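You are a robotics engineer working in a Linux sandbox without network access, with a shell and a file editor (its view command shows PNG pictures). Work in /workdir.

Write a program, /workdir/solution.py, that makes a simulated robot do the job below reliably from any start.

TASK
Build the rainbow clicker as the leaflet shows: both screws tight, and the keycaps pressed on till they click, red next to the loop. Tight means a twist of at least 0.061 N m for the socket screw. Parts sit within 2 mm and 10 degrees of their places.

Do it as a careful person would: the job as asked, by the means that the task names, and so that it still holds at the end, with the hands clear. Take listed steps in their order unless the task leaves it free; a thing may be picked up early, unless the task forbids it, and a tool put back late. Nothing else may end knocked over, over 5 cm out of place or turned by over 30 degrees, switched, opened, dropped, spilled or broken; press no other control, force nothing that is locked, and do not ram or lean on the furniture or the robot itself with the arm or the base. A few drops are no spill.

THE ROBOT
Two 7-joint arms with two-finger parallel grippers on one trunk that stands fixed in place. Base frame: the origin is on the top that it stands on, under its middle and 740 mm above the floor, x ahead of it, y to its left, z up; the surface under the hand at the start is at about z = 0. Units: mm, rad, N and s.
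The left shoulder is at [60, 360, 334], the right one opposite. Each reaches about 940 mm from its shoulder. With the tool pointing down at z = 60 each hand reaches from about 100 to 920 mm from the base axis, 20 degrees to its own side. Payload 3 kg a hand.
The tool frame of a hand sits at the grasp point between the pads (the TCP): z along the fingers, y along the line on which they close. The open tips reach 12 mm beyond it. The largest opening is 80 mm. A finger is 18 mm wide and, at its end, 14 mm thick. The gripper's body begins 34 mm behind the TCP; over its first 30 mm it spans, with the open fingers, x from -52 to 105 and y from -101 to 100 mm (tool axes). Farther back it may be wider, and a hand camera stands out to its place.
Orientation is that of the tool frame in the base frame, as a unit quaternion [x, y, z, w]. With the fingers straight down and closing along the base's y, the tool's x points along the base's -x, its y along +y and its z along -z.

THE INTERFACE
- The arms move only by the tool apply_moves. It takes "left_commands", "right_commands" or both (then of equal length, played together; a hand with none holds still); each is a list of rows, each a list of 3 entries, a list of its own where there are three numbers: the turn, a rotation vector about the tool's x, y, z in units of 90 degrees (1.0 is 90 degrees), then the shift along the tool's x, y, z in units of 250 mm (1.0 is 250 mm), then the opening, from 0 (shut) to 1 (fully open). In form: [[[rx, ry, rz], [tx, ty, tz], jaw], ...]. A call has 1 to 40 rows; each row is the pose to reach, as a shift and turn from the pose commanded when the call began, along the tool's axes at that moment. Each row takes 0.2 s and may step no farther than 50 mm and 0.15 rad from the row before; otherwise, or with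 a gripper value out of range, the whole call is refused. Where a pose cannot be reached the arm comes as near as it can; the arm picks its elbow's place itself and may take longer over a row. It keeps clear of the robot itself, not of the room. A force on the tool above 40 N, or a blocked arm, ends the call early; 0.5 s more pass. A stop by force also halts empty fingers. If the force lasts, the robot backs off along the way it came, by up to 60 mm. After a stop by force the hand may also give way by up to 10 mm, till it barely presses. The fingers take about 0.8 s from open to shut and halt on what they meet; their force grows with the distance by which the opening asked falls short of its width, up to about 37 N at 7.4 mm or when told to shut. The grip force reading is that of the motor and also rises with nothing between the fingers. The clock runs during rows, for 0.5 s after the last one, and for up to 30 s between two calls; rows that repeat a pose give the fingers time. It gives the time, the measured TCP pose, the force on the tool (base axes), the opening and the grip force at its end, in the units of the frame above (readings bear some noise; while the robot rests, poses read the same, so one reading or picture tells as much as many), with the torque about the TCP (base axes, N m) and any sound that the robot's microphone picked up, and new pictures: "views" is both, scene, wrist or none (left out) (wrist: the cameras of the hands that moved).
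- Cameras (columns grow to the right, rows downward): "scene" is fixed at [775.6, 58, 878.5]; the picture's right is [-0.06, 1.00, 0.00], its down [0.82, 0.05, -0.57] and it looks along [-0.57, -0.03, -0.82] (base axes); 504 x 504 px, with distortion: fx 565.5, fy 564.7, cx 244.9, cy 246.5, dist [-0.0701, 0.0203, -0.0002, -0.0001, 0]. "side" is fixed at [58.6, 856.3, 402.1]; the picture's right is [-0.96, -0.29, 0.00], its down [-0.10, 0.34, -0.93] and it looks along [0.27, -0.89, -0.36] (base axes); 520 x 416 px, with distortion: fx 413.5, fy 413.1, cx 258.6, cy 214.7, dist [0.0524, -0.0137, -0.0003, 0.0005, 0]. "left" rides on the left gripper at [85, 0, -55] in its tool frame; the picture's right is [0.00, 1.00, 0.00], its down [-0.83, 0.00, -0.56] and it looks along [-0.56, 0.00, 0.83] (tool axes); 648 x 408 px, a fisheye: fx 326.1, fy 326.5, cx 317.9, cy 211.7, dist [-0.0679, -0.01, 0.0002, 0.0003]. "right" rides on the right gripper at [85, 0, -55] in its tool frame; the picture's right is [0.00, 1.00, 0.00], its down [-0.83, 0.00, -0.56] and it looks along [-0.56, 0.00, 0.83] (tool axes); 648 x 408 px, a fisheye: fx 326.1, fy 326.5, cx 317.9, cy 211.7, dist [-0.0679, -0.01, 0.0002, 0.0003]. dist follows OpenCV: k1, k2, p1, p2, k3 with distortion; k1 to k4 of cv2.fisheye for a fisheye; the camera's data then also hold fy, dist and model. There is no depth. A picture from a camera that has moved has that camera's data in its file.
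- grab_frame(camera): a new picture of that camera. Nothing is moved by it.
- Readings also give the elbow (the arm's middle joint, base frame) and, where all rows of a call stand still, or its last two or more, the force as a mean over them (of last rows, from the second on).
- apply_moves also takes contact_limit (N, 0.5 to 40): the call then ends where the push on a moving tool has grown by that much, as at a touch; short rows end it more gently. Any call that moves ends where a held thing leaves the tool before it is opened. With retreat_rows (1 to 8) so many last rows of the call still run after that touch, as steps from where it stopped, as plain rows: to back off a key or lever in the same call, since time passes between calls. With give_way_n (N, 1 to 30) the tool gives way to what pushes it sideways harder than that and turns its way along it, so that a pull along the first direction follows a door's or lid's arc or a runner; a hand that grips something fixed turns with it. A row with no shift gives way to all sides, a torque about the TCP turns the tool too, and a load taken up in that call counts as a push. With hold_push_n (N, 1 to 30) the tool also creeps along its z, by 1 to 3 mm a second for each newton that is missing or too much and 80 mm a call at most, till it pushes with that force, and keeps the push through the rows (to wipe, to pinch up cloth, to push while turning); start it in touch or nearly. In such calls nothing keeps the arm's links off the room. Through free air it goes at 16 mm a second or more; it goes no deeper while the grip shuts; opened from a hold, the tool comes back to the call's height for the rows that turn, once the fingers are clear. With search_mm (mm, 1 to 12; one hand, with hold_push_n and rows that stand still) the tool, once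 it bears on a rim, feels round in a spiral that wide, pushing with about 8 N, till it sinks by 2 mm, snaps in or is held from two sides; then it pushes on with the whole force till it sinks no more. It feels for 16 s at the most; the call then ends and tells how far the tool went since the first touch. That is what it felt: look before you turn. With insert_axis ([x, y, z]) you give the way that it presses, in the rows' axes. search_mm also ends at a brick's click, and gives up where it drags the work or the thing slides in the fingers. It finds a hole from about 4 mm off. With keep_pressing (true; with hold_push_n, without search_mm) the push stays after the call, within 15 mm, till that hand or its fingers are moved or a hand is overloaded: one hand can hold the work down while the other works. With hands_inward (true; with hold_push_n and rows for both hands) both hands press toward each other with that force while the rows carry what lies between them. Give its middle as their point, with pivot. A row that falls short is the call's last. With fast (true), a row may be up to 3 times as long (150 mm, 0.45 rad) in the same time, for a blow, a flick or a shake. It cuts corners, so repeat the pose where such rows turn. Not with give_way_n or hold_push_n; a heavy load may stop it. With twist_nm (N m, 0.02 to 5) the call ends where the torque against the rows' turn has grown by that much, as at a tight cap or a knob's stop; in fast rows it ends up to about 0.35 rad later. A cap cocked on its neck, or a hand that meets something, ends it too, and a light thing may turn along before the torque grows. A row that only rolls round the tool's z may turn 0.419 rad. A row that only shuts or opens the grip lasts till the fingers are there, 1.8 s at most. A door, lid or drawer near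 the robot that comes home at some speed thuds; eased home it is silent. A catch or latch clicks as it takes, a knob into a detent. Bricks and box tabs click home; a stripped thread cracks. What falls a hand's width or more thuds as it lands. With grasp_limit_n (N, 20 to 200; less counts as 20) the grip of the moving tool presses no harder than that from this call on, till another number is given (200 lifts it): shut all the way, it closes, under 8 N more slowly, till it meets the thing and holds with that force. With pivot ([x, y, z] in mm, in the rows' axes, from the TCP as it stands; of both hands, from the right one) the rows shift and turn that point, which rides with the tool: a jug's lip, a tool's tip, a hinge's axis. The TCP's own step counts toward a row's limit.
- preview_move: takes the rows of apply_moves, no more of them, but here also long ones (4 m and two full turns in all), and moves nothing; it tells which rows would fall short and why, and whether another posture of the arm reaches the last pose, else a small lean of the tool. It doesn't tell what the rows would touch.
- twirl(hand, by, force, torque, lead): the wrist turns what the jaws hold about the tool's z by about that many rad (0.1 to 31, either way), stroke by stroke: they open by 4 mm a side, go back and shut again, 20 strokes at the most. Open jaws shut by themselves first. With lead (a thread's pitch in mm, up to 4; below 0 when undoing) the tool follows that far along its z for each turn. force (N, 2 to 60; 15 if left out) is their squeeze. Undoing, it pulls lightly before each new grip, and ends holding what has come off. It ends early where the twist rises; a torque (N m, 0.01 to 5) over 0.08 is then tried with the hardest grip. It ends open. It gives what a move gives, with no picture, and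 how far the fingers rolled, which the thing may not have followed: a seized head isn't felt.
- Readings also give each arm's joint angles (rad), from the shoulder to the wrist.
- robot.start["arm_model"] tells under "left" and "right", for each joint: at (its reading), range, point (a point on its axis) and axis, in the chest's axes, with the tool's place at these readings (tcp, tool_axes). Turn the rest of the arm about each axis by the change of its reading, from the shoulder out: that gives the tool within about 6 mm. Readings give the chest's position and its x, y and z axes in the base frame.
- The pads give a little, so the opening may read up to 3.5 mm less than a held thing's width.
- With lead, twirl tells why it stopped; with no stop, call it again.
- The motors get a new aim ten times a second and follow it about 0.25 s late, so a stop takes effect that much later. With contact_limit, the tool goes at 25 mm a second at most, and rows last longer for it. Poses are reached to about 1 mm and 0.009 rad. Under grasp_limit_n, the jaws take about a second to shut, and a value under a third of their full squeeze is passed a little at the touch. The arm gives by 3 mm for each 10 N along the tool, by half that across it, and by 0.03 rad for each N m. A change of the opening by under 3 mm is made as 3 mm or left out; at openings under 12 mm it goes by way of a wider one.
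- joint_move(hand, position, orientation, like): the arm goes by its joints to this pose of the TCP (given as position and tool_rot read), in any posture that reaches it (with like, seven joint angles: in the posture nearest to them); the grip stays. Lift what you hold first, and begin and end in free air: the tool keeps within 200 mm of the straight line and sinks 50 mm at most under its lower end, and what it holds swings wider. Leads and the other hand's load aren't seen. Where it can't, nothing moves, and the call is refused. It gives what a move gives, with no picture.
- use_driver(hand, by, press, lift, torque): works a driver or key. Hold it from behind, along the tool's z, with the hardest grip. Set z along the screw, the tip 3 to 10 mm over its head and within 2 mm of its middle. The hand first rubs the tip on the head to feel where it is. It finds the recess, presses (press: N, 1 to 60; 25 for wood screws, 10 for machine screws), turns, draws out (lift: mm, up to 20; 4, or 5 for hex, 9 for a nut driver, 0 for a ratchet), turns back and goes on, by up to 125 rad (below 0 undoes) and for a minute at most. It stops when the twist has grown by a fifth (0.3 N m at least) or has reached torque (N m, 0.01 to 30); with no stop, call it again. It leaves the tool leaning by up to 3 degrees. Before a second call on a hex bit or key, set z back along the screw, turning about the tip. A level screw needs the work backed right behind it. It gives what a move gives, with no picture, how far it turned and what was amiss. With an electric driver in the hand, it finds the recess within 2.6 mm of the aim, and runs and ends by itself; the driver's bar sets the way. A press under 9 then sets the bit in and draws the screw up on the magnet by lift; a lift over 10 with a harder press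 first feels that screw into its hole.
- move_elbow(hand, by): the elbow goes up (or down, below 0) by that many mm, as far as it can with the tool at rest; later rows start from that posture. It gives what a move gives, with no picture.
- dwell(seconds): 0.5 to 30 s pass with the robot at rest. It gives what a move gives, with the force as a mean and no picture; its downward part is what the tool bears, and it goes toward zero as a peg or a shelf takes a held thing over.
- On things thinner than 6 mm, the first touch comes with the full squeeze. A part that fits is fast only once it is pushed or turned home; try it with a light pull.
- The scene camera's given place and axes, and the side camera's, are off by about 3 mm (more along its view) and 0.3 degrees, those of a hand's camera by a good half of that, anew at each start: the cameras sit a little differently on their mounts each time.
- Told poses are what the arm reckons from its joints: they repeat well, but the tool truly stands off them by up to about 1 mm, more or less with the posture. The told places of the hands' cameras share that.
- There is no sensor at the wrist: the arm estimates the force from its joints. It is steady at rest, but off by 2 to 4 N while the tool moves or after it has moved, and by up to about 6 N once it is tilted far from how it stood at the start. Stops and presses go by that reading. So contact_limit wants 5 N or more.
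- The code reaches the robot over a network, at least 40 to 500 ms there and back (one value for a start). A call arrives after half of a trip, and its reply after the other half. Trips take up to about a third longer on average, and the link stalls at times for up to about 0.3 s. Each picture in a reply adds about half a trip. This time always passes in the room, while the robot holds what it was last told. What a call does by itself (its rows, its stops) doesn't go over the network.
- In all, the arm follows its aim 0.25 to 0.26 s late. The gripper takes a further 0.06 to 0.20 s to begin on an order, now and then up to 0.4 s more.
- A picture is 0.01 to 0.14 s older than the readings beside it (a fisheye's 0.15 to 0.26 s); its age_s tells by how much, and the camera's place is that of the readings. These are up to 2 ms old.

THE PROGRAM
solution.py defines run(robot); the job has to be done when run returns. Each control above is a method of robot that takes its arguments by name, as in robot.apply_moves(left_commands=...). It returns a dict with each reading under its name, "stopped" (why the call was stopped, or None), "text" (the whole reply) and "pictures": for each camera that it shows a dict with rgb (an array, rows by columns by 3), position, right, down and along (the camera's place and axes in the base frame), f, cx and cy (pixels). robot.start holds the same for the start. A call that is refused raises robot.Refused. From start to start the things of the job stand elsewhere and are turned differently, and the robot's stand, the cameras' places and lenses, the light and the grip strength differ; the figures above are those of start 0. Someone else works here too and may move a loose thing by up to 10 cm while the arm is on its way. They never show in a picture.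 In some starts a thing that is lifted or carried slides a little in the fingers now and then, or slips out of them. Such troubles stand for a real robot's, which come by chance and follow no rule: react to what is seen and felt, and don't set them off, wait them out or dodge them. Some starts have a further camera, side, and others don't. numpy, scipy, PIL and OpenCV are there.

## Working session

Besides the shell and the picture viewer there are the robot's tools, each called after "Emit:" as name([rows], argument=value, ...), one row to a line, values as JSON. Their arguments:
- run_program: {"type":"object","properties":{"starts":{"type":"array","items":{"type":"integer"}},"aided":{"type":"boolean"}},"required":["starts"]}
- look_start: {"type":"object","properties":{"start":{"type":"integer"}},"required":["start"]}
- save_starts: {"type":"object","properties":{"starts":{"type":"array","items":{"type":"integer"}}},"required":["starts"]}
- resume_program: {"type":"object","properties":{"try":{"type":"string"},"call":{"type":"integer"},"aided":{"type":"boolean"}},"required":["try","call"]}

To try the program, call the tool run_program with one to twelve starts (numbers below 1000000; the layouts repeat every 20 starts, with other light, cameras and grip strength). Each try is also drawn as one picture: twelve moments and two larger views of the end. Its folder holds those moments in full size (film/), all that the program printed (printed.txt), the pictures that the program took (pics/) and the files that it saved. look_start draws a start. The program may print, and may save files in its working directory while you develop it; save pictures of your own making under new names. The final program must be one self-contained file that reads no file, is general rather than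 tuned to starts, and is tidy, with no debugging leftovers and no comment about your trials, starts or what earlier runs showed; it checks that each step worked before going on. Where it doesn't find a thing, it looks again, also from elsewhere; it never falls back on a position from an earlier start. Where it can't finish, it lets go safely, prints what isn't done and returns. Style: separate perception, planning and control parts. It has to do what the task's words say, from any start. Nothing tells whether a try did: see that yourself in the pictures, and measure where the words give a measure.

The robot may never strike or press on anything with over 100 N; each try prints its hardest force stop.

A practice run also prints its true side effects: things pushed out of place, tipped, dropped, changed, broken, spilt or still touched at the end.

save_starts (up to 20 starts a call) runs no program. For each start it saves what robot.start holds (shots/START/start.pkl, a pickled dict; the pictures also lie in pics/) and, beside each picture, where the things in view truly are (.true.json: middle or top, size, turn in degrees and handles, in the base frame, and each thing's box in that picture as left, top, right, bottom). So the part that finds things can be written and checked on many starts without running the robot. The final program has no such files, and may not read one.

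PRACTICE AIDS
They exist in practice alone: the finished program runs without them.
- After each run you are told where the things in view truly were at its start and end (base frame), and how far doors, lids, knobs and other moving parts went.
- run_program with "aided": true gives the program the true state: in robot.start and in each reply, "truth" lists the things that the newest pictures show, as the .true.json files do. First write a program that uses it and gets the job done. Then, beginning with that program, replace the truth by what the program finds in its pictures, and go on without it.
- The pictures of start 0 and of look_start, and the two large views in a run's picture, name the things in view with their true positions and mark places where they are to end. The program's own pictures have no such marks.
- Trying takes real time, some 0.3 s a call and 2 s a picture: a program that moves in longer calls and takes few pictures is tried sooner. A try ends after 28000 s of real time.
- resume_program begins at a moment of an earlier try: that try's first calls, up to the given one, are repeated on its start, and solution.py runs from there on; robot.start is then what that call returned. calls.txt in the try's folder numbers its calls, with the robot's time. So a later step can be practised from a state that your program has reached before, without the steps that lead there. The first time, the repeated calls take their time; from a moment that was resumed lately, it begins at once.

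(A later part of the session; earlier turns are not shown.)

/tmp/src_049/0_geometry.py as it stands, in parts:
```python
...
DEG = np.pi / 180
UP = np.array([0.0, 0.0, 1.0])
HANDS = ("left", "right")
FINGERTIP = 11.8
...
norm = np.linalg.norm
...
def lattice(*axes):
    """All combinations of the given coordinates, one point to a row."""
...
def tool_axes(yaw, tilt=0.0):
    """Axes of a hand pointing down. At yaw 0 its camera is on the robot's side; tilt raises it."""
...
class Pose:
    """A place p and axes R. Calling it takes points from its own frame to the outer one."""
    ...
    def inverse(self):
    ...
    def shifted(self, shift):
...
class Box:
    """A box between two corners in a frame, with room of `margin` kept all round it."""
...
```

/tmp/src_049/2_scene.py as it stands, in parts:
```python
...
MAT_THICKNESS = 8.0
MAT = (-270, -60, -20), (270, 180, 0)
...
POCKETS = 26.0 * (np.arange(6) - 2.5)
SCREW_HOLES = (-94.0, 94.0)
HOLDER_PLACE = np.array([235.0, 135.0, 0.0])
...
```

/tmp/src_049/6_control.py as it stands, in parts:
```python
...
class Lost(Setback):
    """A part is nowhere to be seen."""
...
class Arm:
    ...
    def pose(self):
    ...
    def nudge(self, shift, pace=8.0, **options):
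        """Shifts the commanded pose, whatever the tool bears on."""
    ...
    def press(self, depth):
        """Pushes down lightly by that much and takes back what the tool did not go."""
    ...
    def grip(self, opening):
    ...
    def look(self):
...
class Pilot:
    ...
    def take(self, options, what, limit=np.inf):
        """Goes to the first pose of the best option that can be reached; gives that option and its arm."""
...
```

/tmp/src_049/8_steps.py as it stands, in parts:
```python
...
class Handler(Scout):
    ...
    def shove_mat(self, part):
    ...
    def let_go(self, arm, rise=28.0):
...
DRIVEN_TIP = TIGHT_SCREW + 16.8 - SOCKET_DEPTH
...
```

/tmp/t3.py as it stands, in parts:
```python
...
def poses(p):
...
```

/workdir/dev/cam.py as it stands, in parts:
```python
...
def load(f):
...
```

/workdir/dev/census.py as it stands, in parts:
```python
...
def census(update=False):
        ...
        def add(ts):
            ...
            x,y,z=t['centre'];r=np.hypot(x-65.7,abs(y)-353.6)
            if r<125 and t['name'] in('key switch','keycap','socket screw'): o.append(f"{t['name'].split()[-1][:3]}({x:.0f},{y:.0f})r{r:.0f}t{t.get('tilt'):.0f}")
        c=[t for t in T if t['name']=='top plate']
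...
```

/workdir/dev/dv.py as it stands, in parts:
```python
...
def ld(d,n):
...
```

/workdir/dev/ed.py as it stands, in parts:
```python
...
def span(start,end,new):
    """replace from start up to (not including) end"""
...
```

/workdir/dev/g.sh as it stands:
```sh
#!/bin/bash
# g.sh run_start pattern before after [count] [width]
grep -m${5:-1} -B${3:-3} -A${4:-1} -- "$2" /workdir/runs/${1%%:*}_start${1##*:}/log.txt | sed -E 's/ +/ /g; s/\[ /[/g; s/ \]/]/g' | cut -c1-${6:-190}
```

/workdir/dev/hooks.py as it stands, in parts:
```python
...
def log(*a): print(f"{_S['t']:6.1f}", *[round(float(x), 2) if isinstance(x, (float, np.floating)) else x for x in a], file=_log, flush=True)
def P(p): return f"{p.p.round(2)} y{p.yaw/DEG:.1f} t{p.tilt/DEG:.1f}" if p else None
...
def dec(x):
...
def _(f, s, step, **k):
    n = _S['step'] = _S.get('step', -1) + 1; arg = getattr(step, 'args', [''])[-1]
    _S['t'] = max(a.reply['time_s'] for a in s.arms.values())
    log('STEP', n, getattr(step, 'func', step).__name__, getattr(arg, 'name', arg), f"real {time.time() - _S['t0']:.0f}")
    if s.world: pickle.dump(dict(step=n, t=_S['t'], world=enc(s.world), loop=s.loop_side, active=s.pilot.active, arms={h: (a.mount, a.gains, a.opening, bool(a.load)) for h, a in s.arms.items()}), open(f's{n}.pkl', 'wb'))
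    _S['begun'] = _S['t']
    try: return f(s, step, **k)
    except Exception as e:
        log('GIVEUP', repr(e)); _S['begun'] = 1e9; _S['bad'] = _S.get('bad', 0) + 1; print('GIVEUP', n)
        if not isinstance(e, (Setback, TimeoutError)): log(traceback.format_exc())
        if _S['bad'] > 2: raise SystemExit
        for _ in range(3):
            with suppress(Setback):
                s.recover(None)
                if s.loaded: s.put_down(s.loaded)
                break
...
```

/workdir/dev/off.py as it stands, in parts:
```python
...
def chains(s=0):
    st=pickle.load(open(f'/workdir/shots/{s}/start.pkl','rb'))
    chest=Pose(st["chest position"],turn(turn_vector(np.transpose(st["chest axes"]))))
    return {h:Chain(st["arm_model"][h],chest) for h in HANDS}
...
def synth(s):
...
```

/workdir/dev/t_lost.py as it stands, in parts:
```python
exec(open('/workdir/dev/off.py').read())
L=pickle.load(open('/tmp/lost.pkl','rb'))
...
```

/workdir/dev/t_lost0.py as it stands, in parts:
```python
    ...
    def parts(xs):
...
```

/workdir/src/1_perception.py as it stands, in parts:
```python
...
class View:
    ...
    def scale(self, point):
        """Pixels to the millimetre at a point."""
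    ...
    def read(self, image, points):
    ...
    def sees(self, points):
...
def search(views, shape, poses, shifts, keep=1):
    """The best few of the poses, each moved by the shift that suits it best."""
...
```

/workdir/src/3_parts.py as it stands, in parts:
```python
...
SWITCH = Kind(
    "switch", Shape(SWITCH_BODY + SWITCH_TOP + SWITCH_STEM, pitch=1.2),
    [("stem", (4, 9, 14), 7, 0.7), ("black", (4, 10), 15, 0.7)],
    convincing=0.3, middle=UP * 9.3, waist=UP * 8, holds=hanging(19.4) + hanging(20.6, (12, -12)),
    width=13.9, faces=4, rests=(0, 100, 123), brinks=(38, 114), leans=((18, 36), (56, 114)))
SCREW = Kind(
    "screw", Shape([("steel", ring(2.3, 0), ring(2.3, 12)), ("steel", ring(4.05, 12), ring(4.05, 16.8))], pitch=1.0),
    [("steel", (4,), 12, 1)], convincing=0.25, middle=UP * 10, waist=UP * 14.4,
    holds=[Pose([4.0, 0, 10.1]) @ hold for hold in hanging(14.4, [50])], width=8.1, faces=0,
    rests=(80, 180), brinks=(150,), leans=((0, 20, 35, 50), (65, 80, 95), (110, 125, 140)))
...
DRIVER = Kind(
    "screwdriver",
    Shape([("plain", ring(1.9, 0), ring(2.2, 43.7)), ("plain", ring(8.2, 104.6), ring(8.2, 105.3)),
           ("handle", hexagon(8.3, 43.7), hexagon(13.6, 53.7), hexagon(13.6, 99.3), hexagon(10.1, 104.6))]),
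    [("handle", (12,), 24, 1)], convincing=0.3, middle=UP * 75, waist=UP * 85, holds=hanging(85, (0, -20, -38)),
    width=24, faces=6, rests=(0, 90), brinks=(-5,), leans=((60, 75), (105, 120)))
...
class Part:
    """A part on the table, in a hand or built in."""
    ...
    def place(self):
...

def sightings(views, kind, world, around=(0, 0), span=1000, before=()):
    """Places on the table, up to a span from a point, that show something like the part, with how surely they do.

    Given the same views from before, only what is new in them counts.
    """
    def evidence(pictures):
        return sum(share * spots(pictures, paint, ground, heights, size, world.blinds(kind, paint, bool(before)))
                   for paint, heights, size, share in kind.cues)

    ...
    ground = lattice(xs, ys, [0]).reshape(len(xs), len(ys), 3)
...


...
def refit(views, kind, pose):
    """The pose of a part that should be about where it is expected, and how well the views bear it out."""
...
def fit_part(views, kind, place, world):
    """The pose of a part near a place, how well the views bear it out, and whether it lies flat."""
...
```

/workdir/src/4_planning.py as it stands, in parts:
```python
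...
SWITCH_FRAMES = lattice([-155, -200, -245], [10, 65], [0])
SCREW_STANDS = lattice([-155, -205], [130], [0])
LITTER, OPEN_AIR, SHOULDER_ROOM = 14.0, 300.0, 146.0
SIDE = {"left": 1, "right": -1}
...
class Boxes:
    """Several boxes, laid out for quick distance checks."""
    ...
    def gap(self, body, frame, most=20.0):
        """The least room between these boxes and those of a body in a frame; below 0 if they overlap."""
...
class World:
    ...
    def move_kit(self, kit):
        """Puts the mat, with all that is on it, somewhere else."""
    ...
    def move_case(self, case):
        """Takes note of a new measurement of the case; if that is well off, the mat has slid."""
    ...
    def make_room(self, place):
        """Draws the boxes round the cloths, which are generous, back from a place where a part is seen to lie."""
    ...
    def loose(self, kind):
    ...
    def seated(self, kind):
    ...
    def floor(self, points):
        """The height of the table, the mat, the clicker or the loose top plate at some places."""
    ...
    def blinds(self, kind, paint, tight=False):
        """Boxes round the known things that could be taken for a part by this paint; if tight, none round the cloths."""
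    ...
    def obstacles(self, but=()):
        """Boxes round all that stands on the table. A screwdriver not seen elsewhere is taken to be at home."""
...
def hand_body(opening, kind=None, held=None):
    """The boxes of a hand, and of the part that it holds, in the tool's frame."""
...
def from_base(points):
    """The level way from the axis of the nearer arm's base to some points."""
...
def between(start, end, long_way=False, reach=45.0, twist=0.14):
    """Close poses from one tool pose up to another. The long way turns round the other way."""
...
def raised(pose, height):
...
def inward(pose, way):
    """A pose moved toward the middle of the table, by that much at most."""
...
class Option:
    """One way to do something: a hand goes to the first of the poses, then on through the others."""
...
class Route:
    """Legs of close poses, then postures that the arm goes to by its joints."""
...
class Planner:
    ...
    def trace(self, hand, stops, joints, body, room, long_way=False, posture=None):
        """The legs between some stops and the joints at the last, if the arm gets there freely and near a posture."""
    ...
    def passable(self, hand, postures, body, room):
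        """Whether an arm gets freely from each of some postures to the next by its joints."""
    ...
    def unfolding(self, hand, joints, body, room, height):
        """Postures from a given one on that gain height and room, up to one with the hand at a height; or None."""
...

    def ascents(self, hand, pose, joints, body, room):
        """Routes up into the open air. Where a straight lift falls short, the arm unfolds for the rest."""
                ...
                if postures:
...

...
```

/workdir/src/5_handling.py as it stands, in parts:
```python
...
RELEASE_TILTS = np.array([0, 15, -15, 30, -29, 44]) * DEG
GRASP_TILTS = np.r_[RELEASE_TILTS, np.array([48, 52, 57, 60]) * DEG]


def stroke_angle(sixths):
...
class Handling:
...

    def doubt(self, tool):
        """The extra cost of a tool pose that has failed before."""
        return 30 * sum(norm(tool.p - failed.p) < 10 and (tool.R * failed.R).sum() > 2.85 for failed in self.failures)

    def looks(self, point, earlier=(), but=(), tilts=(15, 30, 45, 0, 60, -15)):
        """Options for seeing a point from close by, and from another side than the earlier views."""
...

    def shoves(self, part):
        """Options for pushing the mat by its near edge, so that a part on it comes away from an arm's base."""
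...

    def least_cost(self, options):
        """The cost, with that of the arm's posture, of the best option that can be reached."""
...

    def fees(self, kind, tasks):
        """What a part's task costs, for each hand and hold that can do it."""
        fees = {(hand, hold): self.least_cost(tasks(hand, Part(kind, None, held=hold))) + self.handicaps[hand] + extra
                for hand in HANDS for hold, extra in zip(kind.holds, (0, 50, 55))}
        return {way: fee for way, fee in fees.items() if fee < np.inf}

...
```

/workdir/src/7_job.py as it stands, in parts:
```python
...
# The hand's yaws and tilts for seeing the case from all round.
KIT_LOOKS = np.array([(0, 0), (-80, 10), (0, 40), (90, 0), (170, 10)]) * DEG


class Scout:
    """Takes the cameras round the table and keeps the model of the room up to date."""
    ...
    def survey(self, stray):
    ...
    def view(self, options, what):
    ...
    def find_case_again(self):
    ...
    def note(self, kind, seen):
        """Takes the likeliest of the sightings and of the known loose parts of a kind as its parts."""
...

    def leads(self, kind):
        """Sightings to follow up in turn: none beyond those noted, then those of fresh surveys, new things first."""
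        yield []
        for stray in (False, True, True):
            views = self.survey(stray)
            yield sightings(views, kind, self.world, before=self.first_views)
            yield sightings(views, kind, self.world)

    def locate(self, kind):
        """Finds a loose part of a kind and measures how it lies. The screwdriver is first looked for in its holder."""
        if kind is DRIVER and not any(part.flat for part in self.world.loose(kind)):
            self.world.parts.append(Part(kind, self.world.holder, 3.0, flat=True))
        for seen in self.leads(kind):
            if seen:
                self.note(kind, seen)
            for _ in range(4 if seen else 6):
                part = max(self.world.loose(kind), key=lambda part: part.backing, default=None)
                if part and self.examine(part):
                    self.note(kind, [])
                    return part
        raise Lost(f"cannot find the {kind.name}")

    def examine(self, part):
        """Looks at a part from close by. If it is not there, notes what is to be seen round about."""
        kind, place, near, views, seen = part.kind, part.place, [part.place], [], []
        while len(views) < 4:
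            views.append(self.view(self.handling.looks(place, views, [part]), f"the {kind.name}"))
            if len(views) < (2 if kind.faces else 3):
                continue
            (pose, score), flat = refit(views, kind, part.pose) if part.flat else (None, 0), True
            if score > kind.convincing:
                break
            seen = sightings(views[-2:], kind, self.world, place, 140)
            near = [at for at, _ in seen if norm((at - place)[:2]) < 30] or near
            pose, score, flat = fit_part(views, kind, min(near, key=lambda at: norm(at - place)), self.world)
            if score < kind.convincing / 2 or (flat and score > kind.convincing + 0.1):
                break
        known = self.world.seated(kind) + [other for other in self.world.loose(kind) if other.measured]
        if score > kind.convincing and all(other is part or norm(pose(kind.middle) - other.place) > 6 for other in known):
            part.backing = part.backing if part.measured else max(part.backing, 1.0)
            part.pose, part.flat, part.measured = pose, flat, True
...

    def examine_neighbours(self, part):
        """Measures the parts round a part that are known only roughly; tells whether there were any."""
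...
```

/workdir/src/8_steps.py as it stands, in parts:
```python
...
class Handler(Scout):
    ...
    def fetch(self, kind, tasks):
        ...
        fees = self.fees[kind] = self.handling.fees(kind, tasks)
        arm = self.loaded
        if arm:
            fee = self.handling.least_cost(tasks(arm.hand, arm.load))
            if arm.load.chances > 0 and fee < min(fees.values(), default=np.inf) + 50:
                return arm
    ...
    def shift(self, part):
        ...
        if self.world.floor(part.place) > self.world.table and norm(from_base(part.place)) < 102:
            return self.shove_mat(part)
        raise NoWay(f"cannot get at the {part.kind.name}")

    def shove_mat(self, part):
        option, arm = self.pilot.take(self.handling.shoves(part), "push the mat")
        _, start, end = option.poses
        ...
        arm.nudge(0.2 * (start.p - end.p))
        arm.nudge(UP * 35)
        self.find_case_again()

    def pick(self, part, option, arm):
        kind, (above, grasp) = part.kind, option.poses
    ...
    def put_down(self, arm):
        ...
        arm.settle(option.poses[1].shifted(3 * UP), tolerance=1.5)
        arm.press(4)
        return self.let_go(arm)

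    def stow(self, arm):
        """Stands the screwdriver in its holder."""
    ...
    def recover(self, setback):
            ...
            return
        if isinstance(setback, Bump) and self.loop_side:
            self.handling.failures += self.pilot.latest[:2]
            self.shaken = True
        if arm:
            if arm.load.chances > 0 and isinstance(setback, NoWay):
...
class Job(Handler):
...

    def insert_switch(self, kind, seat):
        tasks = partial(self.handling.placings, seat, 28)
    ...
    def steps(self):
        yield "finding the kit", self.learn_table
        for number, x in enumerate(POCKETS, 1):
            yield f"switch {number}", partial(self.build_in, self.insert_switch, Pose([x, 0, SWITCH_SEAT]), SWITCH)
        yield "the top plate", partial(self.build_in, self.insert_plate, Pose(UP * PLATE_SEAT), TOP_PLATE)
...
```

```bash
cd /workdir && cat > /tmp/e3.py <<'EOF'
import sys; sys.path.insert(0,'dev'); from ed import *
span('        if kind is DRIVER and not any(part.flat for part in self.world.loose(kind)):','                part = max(self.world.loose(kind)','''        for seen in self.leads(kind):
            if kind is DRIVER and not any(part.flat for part in self.world.loose(kind)):
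                self.world.parts.append(Part(kind, self.world.holder, 3.0, flat=True))
            for _ in range(3 if seen else 6):
                if seen:
                    self.note(kind, seen)
''')
rep('''        arm = self.loaded
        if arm:
            arm.grip(0.0)
        if arm and arm.width < 2:''','''        arm, bumped = self.loaded, isinstance(setback, Bump) and self.loop_side is not None
        if bumped:
            self.handling.failures += self.pilot.latest[:2]
        if arm:
            arm.grip(0.0)
        if arm and arm.width < 2:''')
rep('''        if isinstance(setback, Bump) and self.loop_side:
            self.handling.failures += self.pilot.latest[:2]
            self.shaken = True
''','''        self.shaken |= bumped
''')
rep('''        arm.press(4)
        return self.let_go(arm)
''','''        arm.press(4)
        self.handling.failures.append(option.poses[1])
        self.let_go(arm)
''')
rep('''    def doubt(self, tool):
        """The extra cost of a tool pose that has failed before."""
        return 30 * sum(norm(tool.p - failed.p) < 10 and (tool.R * failed.R).sum() > 2.85 for failed in self.failures)''',
'''    def doubt(self, tool):
        """The extra cost of a tool pose that has been tried before and did not finish its step."""
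        return 30 * sum(norm(tool.p - tried.p) < 10 and (tool.R * tried.R).sum() > 2.85 for tried in self.failures)''')
rep('LITTER, OPEN_AIR, SHOULDER_ROOM = 14.0, 300.0, 146.0','LITTER, LOW_AIR, OPEN_AIR, SHOULDER_ROOM = 14.0, 130.0, 300.0, 146.0')
span('    def ascents(self, hand, pose, joints, body, room):',None,'''    def ascents(self, hand, pose, joints, body, room, air):
        """Routes up to a height. Where a straight lift falls short, the arm unfolds for the rest."""
        tops = [raised(inward(pose, way), air) for way in (0, 160)]
        lifts = [pose.shifted(UP * rise) for rise in (100, 60, 25)] + [pose @ Pose(-UP * 80), pose]
        for corner in tops + lifts:
            way = self.trace(hand, [pose, corner], joints, body, room)
            for height in (air, 1.4 * air) if way else ():
                postures = self.unfolding(hand, way[1], body, room, height)
                if postures:
                    yield Route(way[0], postures)

    def changes(self, option, posture, start, joints, body):
        """Routes that rise into the air and come down in the posture for the option's first pose; with a load, low.

        Near the shoulder the wrist has no room to turn over, so these also lead by way of the parking place.
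        """
        hand = option.hand
        room, loaded = self.room(hand, litter=LITTER), any(part.held for part in self.world.parts)
        for air in [LOW_AIR] * loaded + [OPEN_AIR]:
            detours = [[]] + [[self.usual[hand]]] * (air == OPEN_AIR)
            falls = list(itertools.islice(self.ascents(hand, option.poses[0], posture, body, room, air), 4))
            for rise in self.ascents(hand, start, joints, body, room, air) if falls else ():
                for detour, fall in itertools.product(detours, falls):
                    if self.passable(hand, [rise.postures[-1], *detour, fall.postures[-1]], body, room):
                        yield Route(rise.legs, rise.postures[1:] + detour + fall.postures[::-1])
                        break


''')
EOF
python /tmp/e3.py; cat dev/high.py; python dev/high.py 047 | cut -c1-200 | head -40
```

```text
import glob,re,sys,collections
for f in sorted(glob.glob(f'runs/{sys.argv[1]}_start*/log.txt')):
    out=[];held=None;tot=0
    for l in open(f):
        m=re.search(r'take (take|get at) the ([\w ]+?) (left|right) c\S+ \[(.*?)\].*\[(.*?)\]',l)
        if m: last=f"{m[1][0]}:{m[2].split()[-1][:6]}{m[3][0].upper()}({','.join(x.split('.')[0] for x in m[4].split()[:2])})q5={m[5].split()[4]}"
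        if ' grip ' in l and 'grip 0.0' not in l: held=last;ch=[];t0=float(l.split()[0])
        if held and 'change True' in l: ch.append(l.split()[-1])
        m=re.search(r'take (bring|lay|reach|see)',l)
        if held and m:
            tot+=float(l.split()[0])-t0
            if ch: out.append(held+'+'.join(['']+ch))
            held=None
    print(f[5:-8],round(tot),' '.join(out))
047_start52 158 t:switchL(256,408)q5=-2.3+12s t:keycapR(218,-163)q5=-2.3+10s
047_start53 176 t:switchL(252,249)q5=2.2+9s t:switchL(281,285)q5=-1.6+11s g:keycapR(172,-261)q5=-2.5+16s
047_start62 181 t:switchL(175,190)q5=-2.5+10s
047_start64 190 t:switchL(239,311)q5=-2.4+11s t:switchL(300,267)q5=-2.1+6s t:keycapR(305,-257)q5=-2.4+11s g:keycapR(303,-341)q5=2.4+10s
047_start65 263 t:switchL(101,191)q5=2.4+10s t:switchL(301,404)q5=2.2+12s t:keycapR(226,-238)q5=2.3+13s
047_start67 292 t:switchL(248,373)q5=2.3+11s
047_start71 154 t:switchL(268,285)q5=-2.3+12s t:switchL(210,253)q5=-2.5+10s
047_start72 158 t:switchL(253,458)q5=2.3+12s g:switchL(157,441)q5=0.4+12s
047_start73 250 t:switchR(421,-252)q5=-0.5+12s t:switchL(103,112)q5=-2.3+10s g:keycapR(313,-392)q5=2.5+10s g:keycapR(311,-446)q5=2.3+18s t:keycapR(270,-387)q5=2.4+10s
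047_start77 270 t:switchL(170,221)q5=2.5+9s t:switchL(288,355)q5=2.3+8s t:keycapR(138,-84)q5=2.3+8s
047_start78 79 t:switchL(244,196)q5=-1.5+10s
047_start96 186 t:switchL(307,364)q5=-2.4+12s t:keycapR(230,-208)q5=2.5+10s
```

```bash
cd /workdir && grep -l "push the mat" runs/04*/log.txt; dev/g.sh 048:52 "push the mat" 2 6 2; dev/g.sh 047:52 "push the mat" 1 4 2; grep -h "^ *[0-9.]* kit " runs/048_start52/log.txt runs/047_start52/log.txt | cut -c1-70
```

```text
runs/047_start52/log.txt
runs/048_start52/log.txt
 413.9 SETBACK found no way to get at the switch v48
 413.9 SETBACK found no way to get at the switch v48
 427.4 take push the mat right c-16 [159.88 176.42 4.51] y-88.2 t180.0 [0.8 0.6 0.6 2.2 -0.7 0.5 0.3] cpu0.7
 450.7 fit_case v51 [1.5 17.53 -2.52] ag0.70 es0.82
 466.8 take see the switch left c19 [253.16 323.14 62.7] y150.0 t120.0 [-0.3 0.4 0.6 2.6 -0.4 1.3 0.2] cpu0.6
 470.8 take see the switch left c20 [168.32 467.66 62.7] y-120.0 t120.0 [-1. 0.3 0.1 2.8 0.1 1.1 0.] cpu0.1
 471.5 SETBACK found no way to take the switch v53
 474.6 take get at the switch left c176 [195.19 359.64 14.04] y-135.0 t132.0 [-0.8 0.1 0.4 3. 0.3 0.9 0.1] cpu0.1
 475.4 pick v54 d [-0.01 0.06 0.] [-0. -0. -0.1] ag0.67 es0.65 TRUE [-0.1 -0.3 -0.] y150.0 t0
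 457.4 SETBACK found no way to get at the switch v55
 472.0 take push the mat right c-16 [159.87 176.36 4.62] y-88.2 t180.0 [0.8 0.6 0.6 2.2 -0.8 0.5 0.4] cpu0.7
 489.7 elbow [-0.26 0.68 1.23 2.46 -1.09 0.57 -3.05] [0.13 0.31 0.9 2.54 -0.42 0.3 -3.5]
 497.3 fit_case v58 [2.9 18.2 -2.51] ag0.68 es0.79
 512.1 take see the switch left c19 [254.62 322.44 62.82] y150.0 t120.0 [-0.1 0.4 0.4 2.6 -0.3 1.3 0.1] cpu0.5
 516.0 take see the switch left c20 [169.78 466.96 62.82] y-120.0 t120.0 [-0.8 0.3 -0.1 2.8 0.2 1.2 -0.] cpu0.1
 111.3 kit [212.35  98.01  -1.29] y-88.2 t0.0 top[302. 101.]0.00 red[ 
 112.4 kit [212.33  97.95  -1.18] y-88.2 t0.0 top[302. 101.]0.00 red[ 
```

```bash
cd /workdir && cat > /tmp/e4.py <<'EOF'
import sys; sys.path.insert(0,'dev'); from ed import *
span('    def shoves(self, part):','    def least_cost', '''    def shoves(self, place):
        """Options for pushing the mat by its near edge, so that a place on it comes away from an arm's base.

        A push beside the middle also turns the mat. Neither it nor the holder may drift far.
        """
        kit, room = self.world.kit, Boxes(self.world.floors + self.world.obstacles())
        levers = np.array([kit.inverse(place)[0], 0, HOLDER_PLACE[0]])
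        for along, quarter in itertools.product(range(-180, 181, 20), range(4)):
            gain, *drifts = (MAT_GYRATION ** 2 + along * levers) / (MAT_GYRATION ** 2 + along ** 2)
            way = min(24, (MOST_DRIFT - self.world.drift) / max(drifts))
            start = kit([along, MAT[0][1] - (20, 14)[quarter % 2], FINGERTIP + 2 - MAT_THICKNESS])
            tool = Pose(start, tool_axes(kit.yaw + quarter * np.pi / 2))
            poses = [tool.shifted(UP * 35), tool, tool.shifted((7 + way) * kit.R[:, 1])]
            if gain * way > 6 and all(room.gap(hand_body(1), pose, 2) > 1.5 for pose in between(*poses[:2], reach=10)):
                yield from (Option(self.doubt(tool) - 40 * gain, hand, poses, 1.0) for hand in HANDS)

''')
rep('''GRASP_TILTS = np.r_[RELEASE_TILTS, np.array([48, 52, 57, 60]) * DEG]
''','''GRASP_TILTS = np.r_[RELEASE_TILTS, np.array([48, 52, 57, 60]) * DEG]
MAT_GYRATION, MOST_DRIFT = 170.0, 42.0
''')
rep('return self.shove_mat(part)','return self.shove_mat(part.place)')
rep('''    def shove_mat(self, part):
        option, arm = self.pilot.take(self.handling.shoves(part), "push the mat")''','''    def shove_mat(self, place):
        option, arm = self.pilot.take(self.handling.shoves(place), "push the mat")''')
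EOF
python /tmp/e4.py; cat > /tmp/t1.py <<'EOF'
exec(open('/workdir/dev/off.py').read())
import os
C=census();done=set()
for s in sorted(C):
    if not os.path.exists(f'shots/{s}/start.pkl'): continue
    try: w,H=synth(s)
    except Exception as e: continue
    key=tuple(np.round(w.kit.p[:2]/10))
    if (s%20,key) in done: continue
    done.add((s%20,key))
    w.parts=[p for p in w.parts if p.kind not in (DRIVER,)]
    for x in SCREW_HOLES:
        r=norm(from_base(w.case([x,0,0])))
        if r>225: continue
        k0=w.kit;out=[]
        for d in (0,22,41):
            w.move_kit(k0@Pose([0,d,0]));w.move_case(w.kit.shifted(UP*16))
            f=H.fees(DRIVER,partial(H.strokes,[x,0,DRIVEN_TIP]))
            out.append(' '.join(f'{h[0]}{DRIVER.holds.index(o)}:{v:.0f}' for (h,o),v in f.items()))
        w.move_kit(k0);w.move_case(w.kit.shifted(UP*16))
        print(s,x,f'r{r:.0f}',w.case([x,0,0])[:2].round(),' | '.join(out),flush=True)
EOF
time python /tmp/t1.py
```

```text
12 -94.0 r180 [207. 242.] r1:184 r2:194 | l2:190 r1:125 r2:140 | l2:148 r0:135 r1:126 r2:122
13 94.0 r193 [ 246. -283.] l1:185 l2:127 r2:191 | l0:139 l1:119 l2:128 r2:161 | l0:42 l1:99 l2:129 r2:126
18 94.0 r203 [ 212. -213.] l0:131 l1:125 l2:124 r2:190 | l0:34 l1:95 l2:105 r2:142 | l0:34 l1:83 l2:104 r2:125
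132 -94.0 r216 [209. 192.] l2:147 r0:33 r1:98 r2:127 | l2:126 r0:33 r1:99 r2:114 | l1:206 l2:122 r0:33 r1:90 r2:115
real	0m46.918s
user	0m46.418s
sys	0m0.096s
```

```bash
cd /workdir && cat > /tmp/e5.py <<'EOF'
import sys; sys.path.insert(0,'dev'); from ed import *
span('''        """What a part's task costs, for each hand and hold that can do it."""''','        return {way: fee','''        """What a part's task costs, for each hand and hold that can do it. A slanted hold is less firm."""
        fees = {(hand, hold): self.least_cost(tasks(hand, Part(kind, None, held=hold))) + self.handicaps[hand]
                + 250 * abs(hold.tilt - kind.holds[0].tilt) for hand in HANDS for hold in kind.holds}
''')
rep('''        arm.nudge(UP * 35)
        self.find_case_again()
''','''        arm.nudge(UP * 35)
        self.find_case_again()
        self.first_views = self.survey(stray=False)
''')
rep('''    def insert_switch(self, kind, seat):''','''    def make_way(self):
        """Slides the mat a little away from the robot if an arm's base leaves no room to turn a screw."""
        for x in SCREW_HOLES * 2:
            fees = self.handling.fees(DRIVER, partial(self.handling.strokes, [x, 0, DRIVEN_TIP]))
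            if min(fees.values(), default=np.inf) > 110:
                with suppress(NoWay):
                    self.shove_mat(self.world.case([x, 0, 0]))

    def insert_switch(self, kind, seat):''')
rep('''        yield "finding the kit", self.learn_table
''','''        yield "finding the kit", self.learn_table
        yield "making room for the screwdriver", self.make_way
''')
EOF
python /tmp/e5.py; sed -i "s/n = _S\['step'\] = _S.get('step', -1) + 1;/n = _S['step'] = _S.get('step', -1) + (getattr(step, '__name__', '') != 'make_way');/" dev/hooks.py; sed -i 's/steps = steps\[d\[.step.\]:RESUME\[1\]\]/steps = (steps[:1] + steps[2:])[d["step"]:RESUME[1]]/' dev/hooks.py; grep -n "make_way\|RESUME\[1\]" dev/hooks.py | cut -c1-200
cat > /tmp/t2.py <<'EOF'
exec(open('/workdir/dev/off.py').read())
# false fits: run fit_part at decoy places in close views
def world(d,n):
    t=ld(d,n).d['t'];S=max((pickle.load(open(f,'rb')) for f in glob.glob(d+'/s*.pkl')),key=lambda s:(s['t']<=t)*s['t']);w=dec(S['world'])
    w.first_kit=w.kit;w.move_kit(w.kit);b=w.scenery[-1];w.sheet=Box(b.pose,-b.half,b.half,-4);return w,S['step']
rng=np.random.default_rng(int(sys.argv[1]));t0=time.time()
D=sorted(glob.glob('runs/04[789]_start*'))
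while time.time()-t0<400:
    d=D[rng.integers(len(D))];N=len(glob.glob(d+'/v*.pkl'));n=rng.integers(18,N-3)
    V=[ld(d,k) for k in range(n,n+3)]
    if any(v.d['held'] or v.camera.p[2]>250 or v.opening<70 for v in V[:2]): continue
    three=not(V[2].d['held'] or V[2].camera.p[2]>250 or V[2].opening<70)
    w,st=world(d,n);T=[t for v in V for t in v.d['truth']]
    dec_={'frame':w.kit(SWITCH_FRAMES),'stand':w.kit(SCREW_STANDS),'rail':w.kit(lattice([-52,52],[70,90,110],[0])),'loop':w.kit(lattice([-112,112],[0],[0])),'hole':w.kit(lattice([-94,94],[0,90],[0])),'label':w.kit(lattice([-240,-210,-180],[-48],[0])),'holder':w.kit([HOLDER_PLACE]),'pocket':w.kit(lattice(POCKETS,[0,90],[0])),'cradle':w.kit(lattice([-60,60],[-24,24],[0]))}
    for nm,ps in dec_.items():
        for kind in (SWITCH,SCREW):
            vs=V[:2] if kind is SWITCH else V
            if kind is SCREW and not three: continue
            ok=[p for p in ps if all(v.sees(p) and v.scale(p)>1.7 for v in vs) and all(norm((p-t['centre'])[:2])>28 for t in T if t['name'] in('key switch','socket screw') and (kind is SWITCH)==('switch' in t['name']))]
            if not ok: continue
            p=ok[rng.integers(len(ok))]+rng.uniform(-4,4,3);p[2]=w.floor(p)+np.mean(kind.cues[0][1])
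            pose,s,flat=fit_part(vs,kind,p,w);print(kind.name,nm,f'{s:.2f}',flat,d[5:],n,st,P(pose),flush=True)
EOF
(OMP_NUM_THREADS=1 python /tmp/t2.py 1 > /tmp/o1 2>&1 &  OMP_NUM_THREADS=1 python /tmp/t2.py 2 > /tmp/o2 2>&1; wait); cat /tmp/o1 /tmp/o2 | awk '{k=$1" "$2; n[k]++; v[k]=v[k]" "$3} END{for(k in n) print k,n[k],v[k]}' | python -c "
import sys
for l in sorted(sys.stdin):
    w=l.split();print(*w[:3],*sorted(w[3:],key=float)[::-1][:8])"
```

```text
102:    n = _S['step'] = _S.get('step', -1) + (getattr(step, '__name__', '') != 'make_way'); arg = getattr(step, 'args', [''])[-1]
126:        steps = (steps[:1] + steps[2:])[d["step"]:RESUME[1]]
screw cradle 29 0.33 0.33 0.29 0.22 0.22 0.21 0.19 0.18
screw frame 10 0.22 0.21 0.21 0.18 0.18 0.16 0.15 0.15
screw holder 2 0.22 0.18
screw hole 14 0.20 0.11 0.11 0.08 0.06 0.01 0.01 -0.02
screw label 1 0.28
screw pocket 38 0.48 0.36 0.35 0.34 0.32 0.32 0.32 0.31
screw rail 21 0.30 0.27 0.20 0.20 0.19 0.19 0.19 0.18
screw stand 11 0.37 0.32 0.30 0.29 0.29 0.28 0.26 0.26
switch cradle 20 0.19 0.15 0.13 0.12 0.12 0.11 0.11 0.10
switch frame 29 0.31 0.26 0.25 0.23 0.22 0.21 0.21 0.20
switch holder 12 0.20 0.18 0.16 0.16 0.15 0.14 0.14 0.13
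switch hole 84 0.14 0.13 0.10 0.09 0.09 0.09 0.08 0.08
switch label 8 0.12 0.12 0.12 0.10 0.10 0.10 0.08 0.04
switch loop 40 0.22 0.20 0.19 0.19 0.15 0.15 0.13 0.13
switch pocket 82 0.40 0.38 0.27 0.25 0.25 0.24 0.22 0.22
switch rail 84 0.38 0.34 0.29 0.26 0.23 0.22 0.20 0.20
switch stand 31 0.30 0.29 0.25 0.20 0.19 0.18 0.18 0.16
```

```bash
cd /workdir && cat > dev/fits.py <<'EOF'
import glob,re,sys,collections,numpy as np
R=collections.defaultdict(list)
for f in sorted(glob.glob('runs/0*_start*/log.txt')):
    if int(f[5:8])<int(sys.argv[1]): continue
    for l in open(f):
        m=re.search(r'  fit ([\w ]+) \[(.*?)\] .* s(\S+) (True|False) TRUE \[(.*?)\]',l)
        if m:
            d=np.linalg.norm([float(x) for x in m[5].split()]);k=m[1].split()[-1]
            R[k,'true' if d<3 else 'off' if d<14 else 'false',m[4]].append((float(m[3]),f[5:-8],m[2]))
for k,v in sorted(R.items()):
    s=np.array([x[0] for x in v]);print(k,len(s),np.percentile(s,[0,3,10,25,50,75,90,100]).round(2))
for k in R:
    if k[1]=='false': print(k,sorted(R[k])[::-1][:6])
EOF
python dev/fits.py 39 | cut -c1-330; sort -k3 -n -r /tmp/o1 /tmp/o2 | head -24
```

```text
('keycap', 'false', 'False') 1 [0.47 0.47 0.47 0.47 0.47 0.47 0.47 0.47]
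('keycap', 'false', 'True') 1 [0.13 0.13 0.13 0.13 0.13 0.13 0.13 0.13]
('keycap', 'true', 'False') 112 [0.57 0.61 0.7  0.74 0.78 0.83 0.85 0.89]
('keycap', 'true', 'True') 296 [0.23 0.6  0.72 0.82 0.86 0.9  0.93 1.  ]
('plate', 'true', 'True') 12 [0.47 0.53 0.64 0.73 0.76 0.77 0.77 0.78]
('screw', 'false', 'False') 18 [-0.07 -0.06  0.01  0.06  0.16  0.29  0.35  0.41]
('screw', 'false', 'True') 64 [-0.16 -0.07 -0.04  0.01  0.1   0.16  0.24  0.31]
('screw', 'off', 'False') 5 [0.05 0.06 0.09 0.16 0.24 0.24 0.26 0.27]
('screw', 'off', 'True') 4 [0.1  0.11 0.15 0.22 0.26 0.26 0.26 0.26]
('screw', 'true', 'False') 7 [0.36 0.37 0.38 0.4  0.41 0.42 0.43 0.44]
('screw', 'true', 'True') 160 [0.33 0.36 0.38 0.43 0.47 0.5  0.54 0.61]
('screwdriver', 'false', 'False') 43 [0.05 0.07 0.08 0.1  0.13 0.14 0.24 0.36]
('screwdriver', 'false', 'True') 67 [-0.28 -0.28 -0.26 -0.17  0.12  0.16  0.2   0.41]
('screwdriver', 'off', 'False') 5 [0.1  0.11 0.14 0.2  0.2  0.2  0.26 0.3 ]
('screwdriver', 'off', 'True') 7 [0.29 0.3  0.33 0.36 0.39 0.44 0.54 0.67]
('screwdriver', 'true', 'True') 8 [0.43 0.44 0.47 0.51 0.54 0.58 0.6  0.61]
('switch', 'false', 'False') 37 [-0.31 -0.14  0.04  0.1   0.14  0.22  0.26  0.31]
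('switch', 'false', 'True') 32 [-0.25 -0.21  0.01  0.07  0.12  0.18  0.23  0.34]
('switch', 'off', 'True') 2 [0.33 0.33 0.33 0.33 0.34 0.34 0.34 0.34]
('switch', 'true', 'False') 8 [0.44 0.44 0.45 0.46 0.48 0.64 0.65 0.65]
('switch', 'true', 'True') 374 [0.18 0.44 0.57 0.63 0.69 0.73 0.76 0.83]
('switch', 'false', 'False') [(0.31, '049_start115', '99, 100'), (0.27, '049_start106', '174, 175'), (0.27, '047_start52', '73, 74'), (0.26, '049_start109', '95, 96'), (0.26, '048_start67', '189, 190'), (0.26, '048_start67', '109, 110')]
('keycap', 'false', 'True') [(0.13, '039_start52', '132, 133')]
('switch', 'false', 'True') [(0.34, '047_start65', '54, 55'), (0.31, '048_start65', '48, 49, 50'), (0.27, '048_start65', '48, 49'), (0.23, '048_start67', '192, 193'), (0.23, '047_start65', '54, 55, 56, 57'), (0.23, '047_start65', '54, 55, 56')]
('screw', 'false', 'True') [(0.31, '049_start101', '245, 246, 247, 248'), (0.3, '049_start101', '245, 246, 247'), (0.29, '049_start101', '229, 230, 231'), (0.27, '049_start101', '232, 233, 234, 235'), (0.25, '049_start100', '270, 271, 272'), (0.25, '047_start52', '52, 53, 54')]
('screw', 'false', 'False') [(0.41, '049_start101', '240, 241, 242'), (0.39, '049_start101', '240, 241, 242, 243'), (0.33, '049_start101', '192, 193, 194, 195'), (0.31, '049_start101', '192, 193, 194'), (0.3, '049_start101', '232, 233, 234'), (0.26, '047_start72', '42, 43, 44, 45')]
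('screwdriver', 'false', 'True') [(0.41, '049_start73', '286, 287'), (0.27, '047_start73', '200, 201'), (0.22, '047_start73', '160, 161'), (0.21, '047_start73', '154, 155'), (0.21, '047_start73', '113, 114'), (0.2, '047_start73', '236, 237, 238')]
('keycap', 'false', 'False') [(0.47, '049_start108', '173, 174, 175, 176')]
('screwdriver', 'false', 'False') [(0.36, '049_start73', '167, 168'), (0.34, '049_start73', '181, 182'), (0.31, '049_start73', '264, 265'), (0.31, '049_start73', '242, 243'), (0.24, '049_start73', '203, 204, 205'), (0.23, '049_start73', '144, 145, 146')]
screw pocket 0.48 False 049_start100 268 8 [261.  39.  16.] y13 t45
switch pocket 0.40 False 047_start65 91 9 [370.  85.   9.] y148 t44
switch rail 0.38 False 047_start67 120 13 [321. -22.  -2.] y147 t46
switch pocket 0.38 False 049_start114 74 8 [335.  92.   6.] y-37 t42
screw stand 0.37 False 049_start102 67 8 [359.  83.   5.] y-35 t52
screw pocket 0.36 False 049_start101 103 8 [246.  36.  39.] y124 t137
screw pocket 0.35 False 049_start109 216 8 [263.  49.  19.] y112 t62
switch rail 0.34 False 047_start52 198 9 [331.  37.   1.] y146 t44
screw pocket 0.34 False 049_start100 209 8 [275.  91.  36.] y-20 t140
screw cradle 0.33 True 047_start78 39 3 [ 230. -162.    3.] y-90 t80
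screw cradle 0.33 True 047_start78 39 3 [ 230. -162.    3.] y-89 t80
screw stand 0.32 False 047_start71 68 9 [376. 210.  18.] y-35 t125
screw pocket 0.32 False 049_start109 248 9 [247. -36.  17.] y-52 t57
screw pocket 0.32 False 049_start106 267 8 [215.  19.  35.] y-28 t139
screw pocket 0.32 False 049_start100 281 8 [265.  58.  32.] y-113 t123
switch frame 0.31 True 049_start109 214 8 [266. 171.  -1.] y-1 t0
screw pocket 0.31 False 049_start106 239 8 [193.  19.  18.] y29 t62
switch stand 0.30 False 047_start65 85 9 [422. 189.   9.] y-104 t119
screw stand 0.30 False 049_start115 128 9 [385. 158.   9.] y-31 t51
screw rail 0.30 True 049_start110 21 1 [363. -25.   8.] y93 t80
screw pocket 0.30 False 049_start109 214 8 [264.  48.  19.] y138 t65
screw pocket 0.30 False 049_start106 271 8 [204.  45.  34.] y-128 t141
switch stand 0.29 False 047_start65 85 9 [422. 189.   9.] y-102 t119
switch rail 0.29 False 048_start65 84 10 [341. -11.   4.] y151 t46
```

```bash
cd /workdir && cat > /tmp/e6.py <<'EOF'
import sys; sys.path.insert(0,'dev'); from ed import *
rep('''def sightings(views, kind, world, around=(0, 0), span=1000, before=()):''','''def sightings(views, kind, world, around=(0, 0), span=1000, tight=False, before=()):''')
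rep('world.blinds(kind, paint, bool(before))','world.blinds(kind, paint, tight)')
span('    def leads(self, kind):','    def examine_neighbours','''    def leads(self, kind):
        """Sightings to follow up in turn, each time with less caution: those noted, then those of fresh surveys."""
        yield [], CAUTION
        for stray, caution in ((False, CAUTION), (True, CAUTION / 2), (True, 0)):
            views = self.survey(stray)
            yield sightings(views, kind, self.world, tight=True, before=self.first_views), caution
            yield sightings(views, kind, self.world), caution

    def locate(self, kind):
        """Finds a loose part of a kind and measures how it lies. The screwdriver is first looked for in its holder."""
        for seen, caution in self.leads(kind):
            if kind is DRIVER and not any(part.flat for part in self.world.loose(kind)):
                self.world.parts.append(Part(kind, self.world.holder, 3.0, flat=True))
            for _ in range(3 if seen else 6):
                if seen:
                    self.note(kind, seen)
                part = max(self.world.loose(kind), key=lambda part: part.backing, default=None)
                if part and self.examine(part, caution):
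                    self.note(kind, [])
                    return part
        raise Lost(f"cannot find the {kind.name}")

    def examine(self, part, caution=CAUTION):
        """Looks at a part from close by. If it is not there, notes what is to be seen round about."""
        kind, place, views, near, enough = part.kind, part.place, [], [], part.kind.convincing + caution
        while len(views) < 4:
            views.append(self.view(self.handling.looks(place, views, [part]), f"the {kind.name}"))
            if len(views) < (2 if kind.faces else 3):
                continue
            (pose, score), flat = refit(views, kind, part.pose) if part.flat else (None, 0), True
            if score > enough:
                break
            seen = sightings(views[-2:], kind, self.world, place, 70, tight=True)
            near = [at for at, _ in seen if norm((at - place)[:2]) < 30] or near
            if near:
                pose, score, flat = fit_part(views, kind, min(near, key=lambda at: norm(at - place)), self.world)
            if score < kind.convincing / 2 or (flat and score > kind.convincing + 0.1):
                break
        known = self.world.seated(kind) + [other for other in self.world.loose(kind) if other.measured]
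        if score > enough and all(other is part or norm(pose(kind.middle) - other.place) > 6 for other in known):
            part.backing = part.backing if part.measured else max(part.backing, 1.0)
            part.pose, part.flat, part.measured = pose, flat, True
            self.world.make_room(part.place)
            return True
        self.dead_ends.append((kind, place))
        self.handling.failures += [view.tool for view in views]
        self.world.parts.remove(part)
        seen = sightings(views[-2:], kind, self.world, place, 140)
        self.note(kind, [(at, 0.8 * backing) for at, backing in seen if backing > 0.35])
        return False

''')
rep('''KIT_LOOKS = np.array([(0, 0), (-80, 10), (0, 40), (90, 0), (170, 10)]) * DEG
''','''KIT_LOOKS = np.array([(0, 0), (-80, 10), (0, 40), (90, 0), (170, 10)]) * DEG
# How much more than convincing a fit has to be as long as there are other places to look.
CAUTION = 0.07
''')
EOF
python /tmp/e6.py; grep -h "fit switch\|fit .*keycap" runs/0{39,47,48,49}*/log.txt | awk '{for(i=1;i<=NF;i++) if($i ~ /^s0\./){s=substr($i,2)+0; if((s<0.44 && $3=="switch")||(s<0.55&&$3!="switch")) print}}' | grep -E "TRUE \[ *-?[0-2]\.[0-9 ]* +-?[0-2]\.[0-9 ]* +-?[0-2]\." | cut -c1-150; dev/g.sh 049:73 "fit screwdriver" 0 0 8 170
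cat > /tmp/t3.py <<'EOF'
exec(open('/workdir/dev/off.py').read())
import re
out=[]
for d in sorted(glob.glob('runs/04[79]_start*'))+sorted(glob.glob('runs/039_start*')):
    L=open(d+'/log.txt').read()
    m=re.search(r'take take the screwdriver.*\n.* pick v(\d+)',L)
    if not m: continue
    n=int(m[1]);V=[ld(d,k) for k in(n-2,n-1)];kit=Pose(*V[0].d['kit'])
    out.append(refit(V,DRIVER,kit@Pose(HOLDER_PLACE))[1])
print(np.sort(out))
EOF
python /tmp/t3.py
```

```text
 553.4   fit switch [64, 65] [154.48 253.1    7.31] y-44.3 t123.0 s0.42 True TRUE [ 0.1  0.4 -1.2] y-135.0 t123
1390.3   fit orange keycap [106, 107] [ 223.85 -302.42    7.51] y124.1 t0.0 s0.23 True TRUE [ 0.1 -0.6 -0. ] y-57.0 t0
1397.4   fit orange keycap [106, 107, 108] [ 223.92 -302.62    7.51] y123.5 t0.0 s0.42 True TRUE [ 0.1 -0.4 -0. ] y-57.0 t0
1407.2   fit orange keycap [106, 107, 108, 109] [ 223.89 -302.61    7.51] y123.1 t0.0 s0.44 True TRUE [ 0.1 -0.4 -0. ] y-57.0 t0
1417.6   fit orange keycap [110, 111] [ 224.06 -302.79    7.51] y123.8 t0.0 s0.47 True TRUE [-0.1 -0.2 -0. ] y-57.0 t0
1423.8   fit orange keycap [110, 111, 112] [ 223.99 -302.12    7.52] y30.7 t0.0 s0.35 True TRUE [ 0.  -0.9 -0. ] y-57.0 t0
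1429.2   fit orange keycap [110, 111, 112, 113] [ 224.01 -302.67    7.51] y123.7 t0.0 s0.47 True TRUE [-0.  -0.3 -0. ] y-57.0 t0
 528.3   fit switch [55, 56] [177.06  83.31   5.72] y-119.7 t100.0 s0.43 True TRUE [ 0.4 -0.3 -0.1] y-120.0 t100
 409.0   fit switch [36, 37] [220.18 178.98   7.89] y99.2 t100.0 s0.37 True TRUE [ 0.4  0.1 -0.3] y-81.0 t100
 496.9   fit switch [43, 44] [366.37  92.59  10.92] y174.8 t123.0 s0.32 True TRUE [-2.1  0.1  2.1] y-90.0 t163
 502.2   fit switch [43, 44, 45] [365.88  91.72  10.92] y179.1 t123.0 s0.22 True TRUE [-1.7  0.4  2.1] y-90.0 t163
 512.1   fit switch [43, 44, 45, 46] [365.81  92.47  10.92] y-180.0 t123.0 s0.18 True TRUE [-1.6 -0.5  2.1] y-90.0 t163
1066.6   fit switch [115, 116, 117] [363.55  92.54  10.92] y-178.9 t123.0 s0.27 True TRUE [-1.3  0.3  1.1] y-89.0 t148
1074.5   fit switch [115, 116, 117, 118] [364.92  92.99  10.92] y177.2 t123.0 s0.28 True TRUE [-2.7  0.4  1.1] y-89.0 t148
1093.4   fit switch [119, 120, 121] [363.99  91.5   10.92] y-169.9 t123.0 s0.32 True TRUE [-1.7  0.1  1.1] y-89.0 t148
 516.8   fit switch [53, 54] [157.13 104.92   5.89] y116.2 t123.0 s0.36 True TRUE [ 0.4  0.1 -0.8] y-63.0 t123
 526.5   fit switch [53, 54, 55] [157.14 104.89   5.89] y116.0 t123.0 s0.33 True TRUE [ 0.4  0.1 -0.8] y-63.0 t123
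 551.7   fit switch [53, 54, 55, 56] [157.29 104.95   5.89] y115.5 t123.0 s0.42 True TRUE [ 0.4  0.1 -0.8] y-63.0 t123
1394.1   fit yellow keycap [134, 135] [ 304.29 -125.71    2.09] y18.0 t0.0 s0.53 True TRUE [-0.3 -0.3 -0.6] y-71.0 t0
1245.7 fit screwdriver [104, 105] [367.95 -435.79 6.01] y31.3 t90.0 s0.12 False TRUE [-5.1 -0.6 21.] y-107.0 t120
--
1260.2 fit screwdriver [106, 107] [362.54 -415.73 6.01] y19.6 t90.0 s0.05 False TRUE [-4.5 -8.4 21.] y-107.0 t120
--
1274.6 fit screwdriver [108, 109] [368.11 -435.65 6.01] y-134.3 t90.0 s0.08 False TRUE [-5.2 -0.8 21.] y-107.0 t120
--
1288.7 fit screwdriver [110, 111] [360.68 -415.78 6.01] y-168.8 t90.0 s0.09 False TRUE [-2.7 -8.4 21.] y-107.0 t120
--
1302.6 fit screwdriver [112, 113] [360.66 -415.62 6.01] y-156.1 t90.0 s0.07 False TRUE [-2.7 -8.2 21.] y-107.0 t120
--
1349.5 fit screwdriver [124, 125] [221.34 -252.86 14.01] y69.0 t90.0 s-0.14 True TRUE [187.5 -105.5 13.] y-107.0 t120
--
1357.2 fit screwdriver [126, 127] [205.47 -396.54 14.01] y74.4 t90.0 s-0.16 True TRUE [189.1 -65.1 13.] y-107.0 t120
--
1364.8 fit screwdriver [128, 129] [218.56 -254.15 14.01] y-91.1 t90.0 s-0.16 True TRUE [190.5 -104.2 13.] y-107.0 t120
[0.63 0.64 0.65 0.65 0.66 0.67 0.68 0.69 0.69 0.7  0.7  0.7  0.71 0.71 0.71 0.71 0.71 0.71 0.72 0.72 0.72 0.73 0.73 0.73 0.74 0.74 0.74 0.74 0.74 0.75 0.77]
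```

```bash
cd /workdir && grep -l "fit orange keycap \[106, 107\]" runs/0*/log.txt; grep -l "y-90.0 t163" runs/0*/log.txt;  grep -l "y-89.0 t148" runs/0*/log.txt; for c in red orange yellow green blue purple; do echo $c $(grep -h "fit $c keycap" runs/0{37,39,47,48,49}*/log.txt | grep -o " s[-0-9.]* " | tr -d ' s' | sort -n | head -8); done
```

```text
runs/037_start22/log.txt
runs/039_start58/log.txt
runs/047_start77/log.txt
runs/049_start109/log.txt
runs/049_start109/log.txt
red 0.57 0.59 0.61 0.64 0.72 0.77 0.79 0.79
orange 0.23 0.35 0.42 0.44 0.47 0.47 0.47 0.55
yellow 0.53 0.60 0.61 0.76 0.80 0.82 0.83 0.83
green 0.51 0.52 0.55 0.62 0.64 0.64 0.64 0.66
blue 0.56 0.62 0.63 0.68 0.69 0.70 0.70 0.72
purple 0.13 0.45 0.50 0.54 0.55 0.56 0.60 0.61
```

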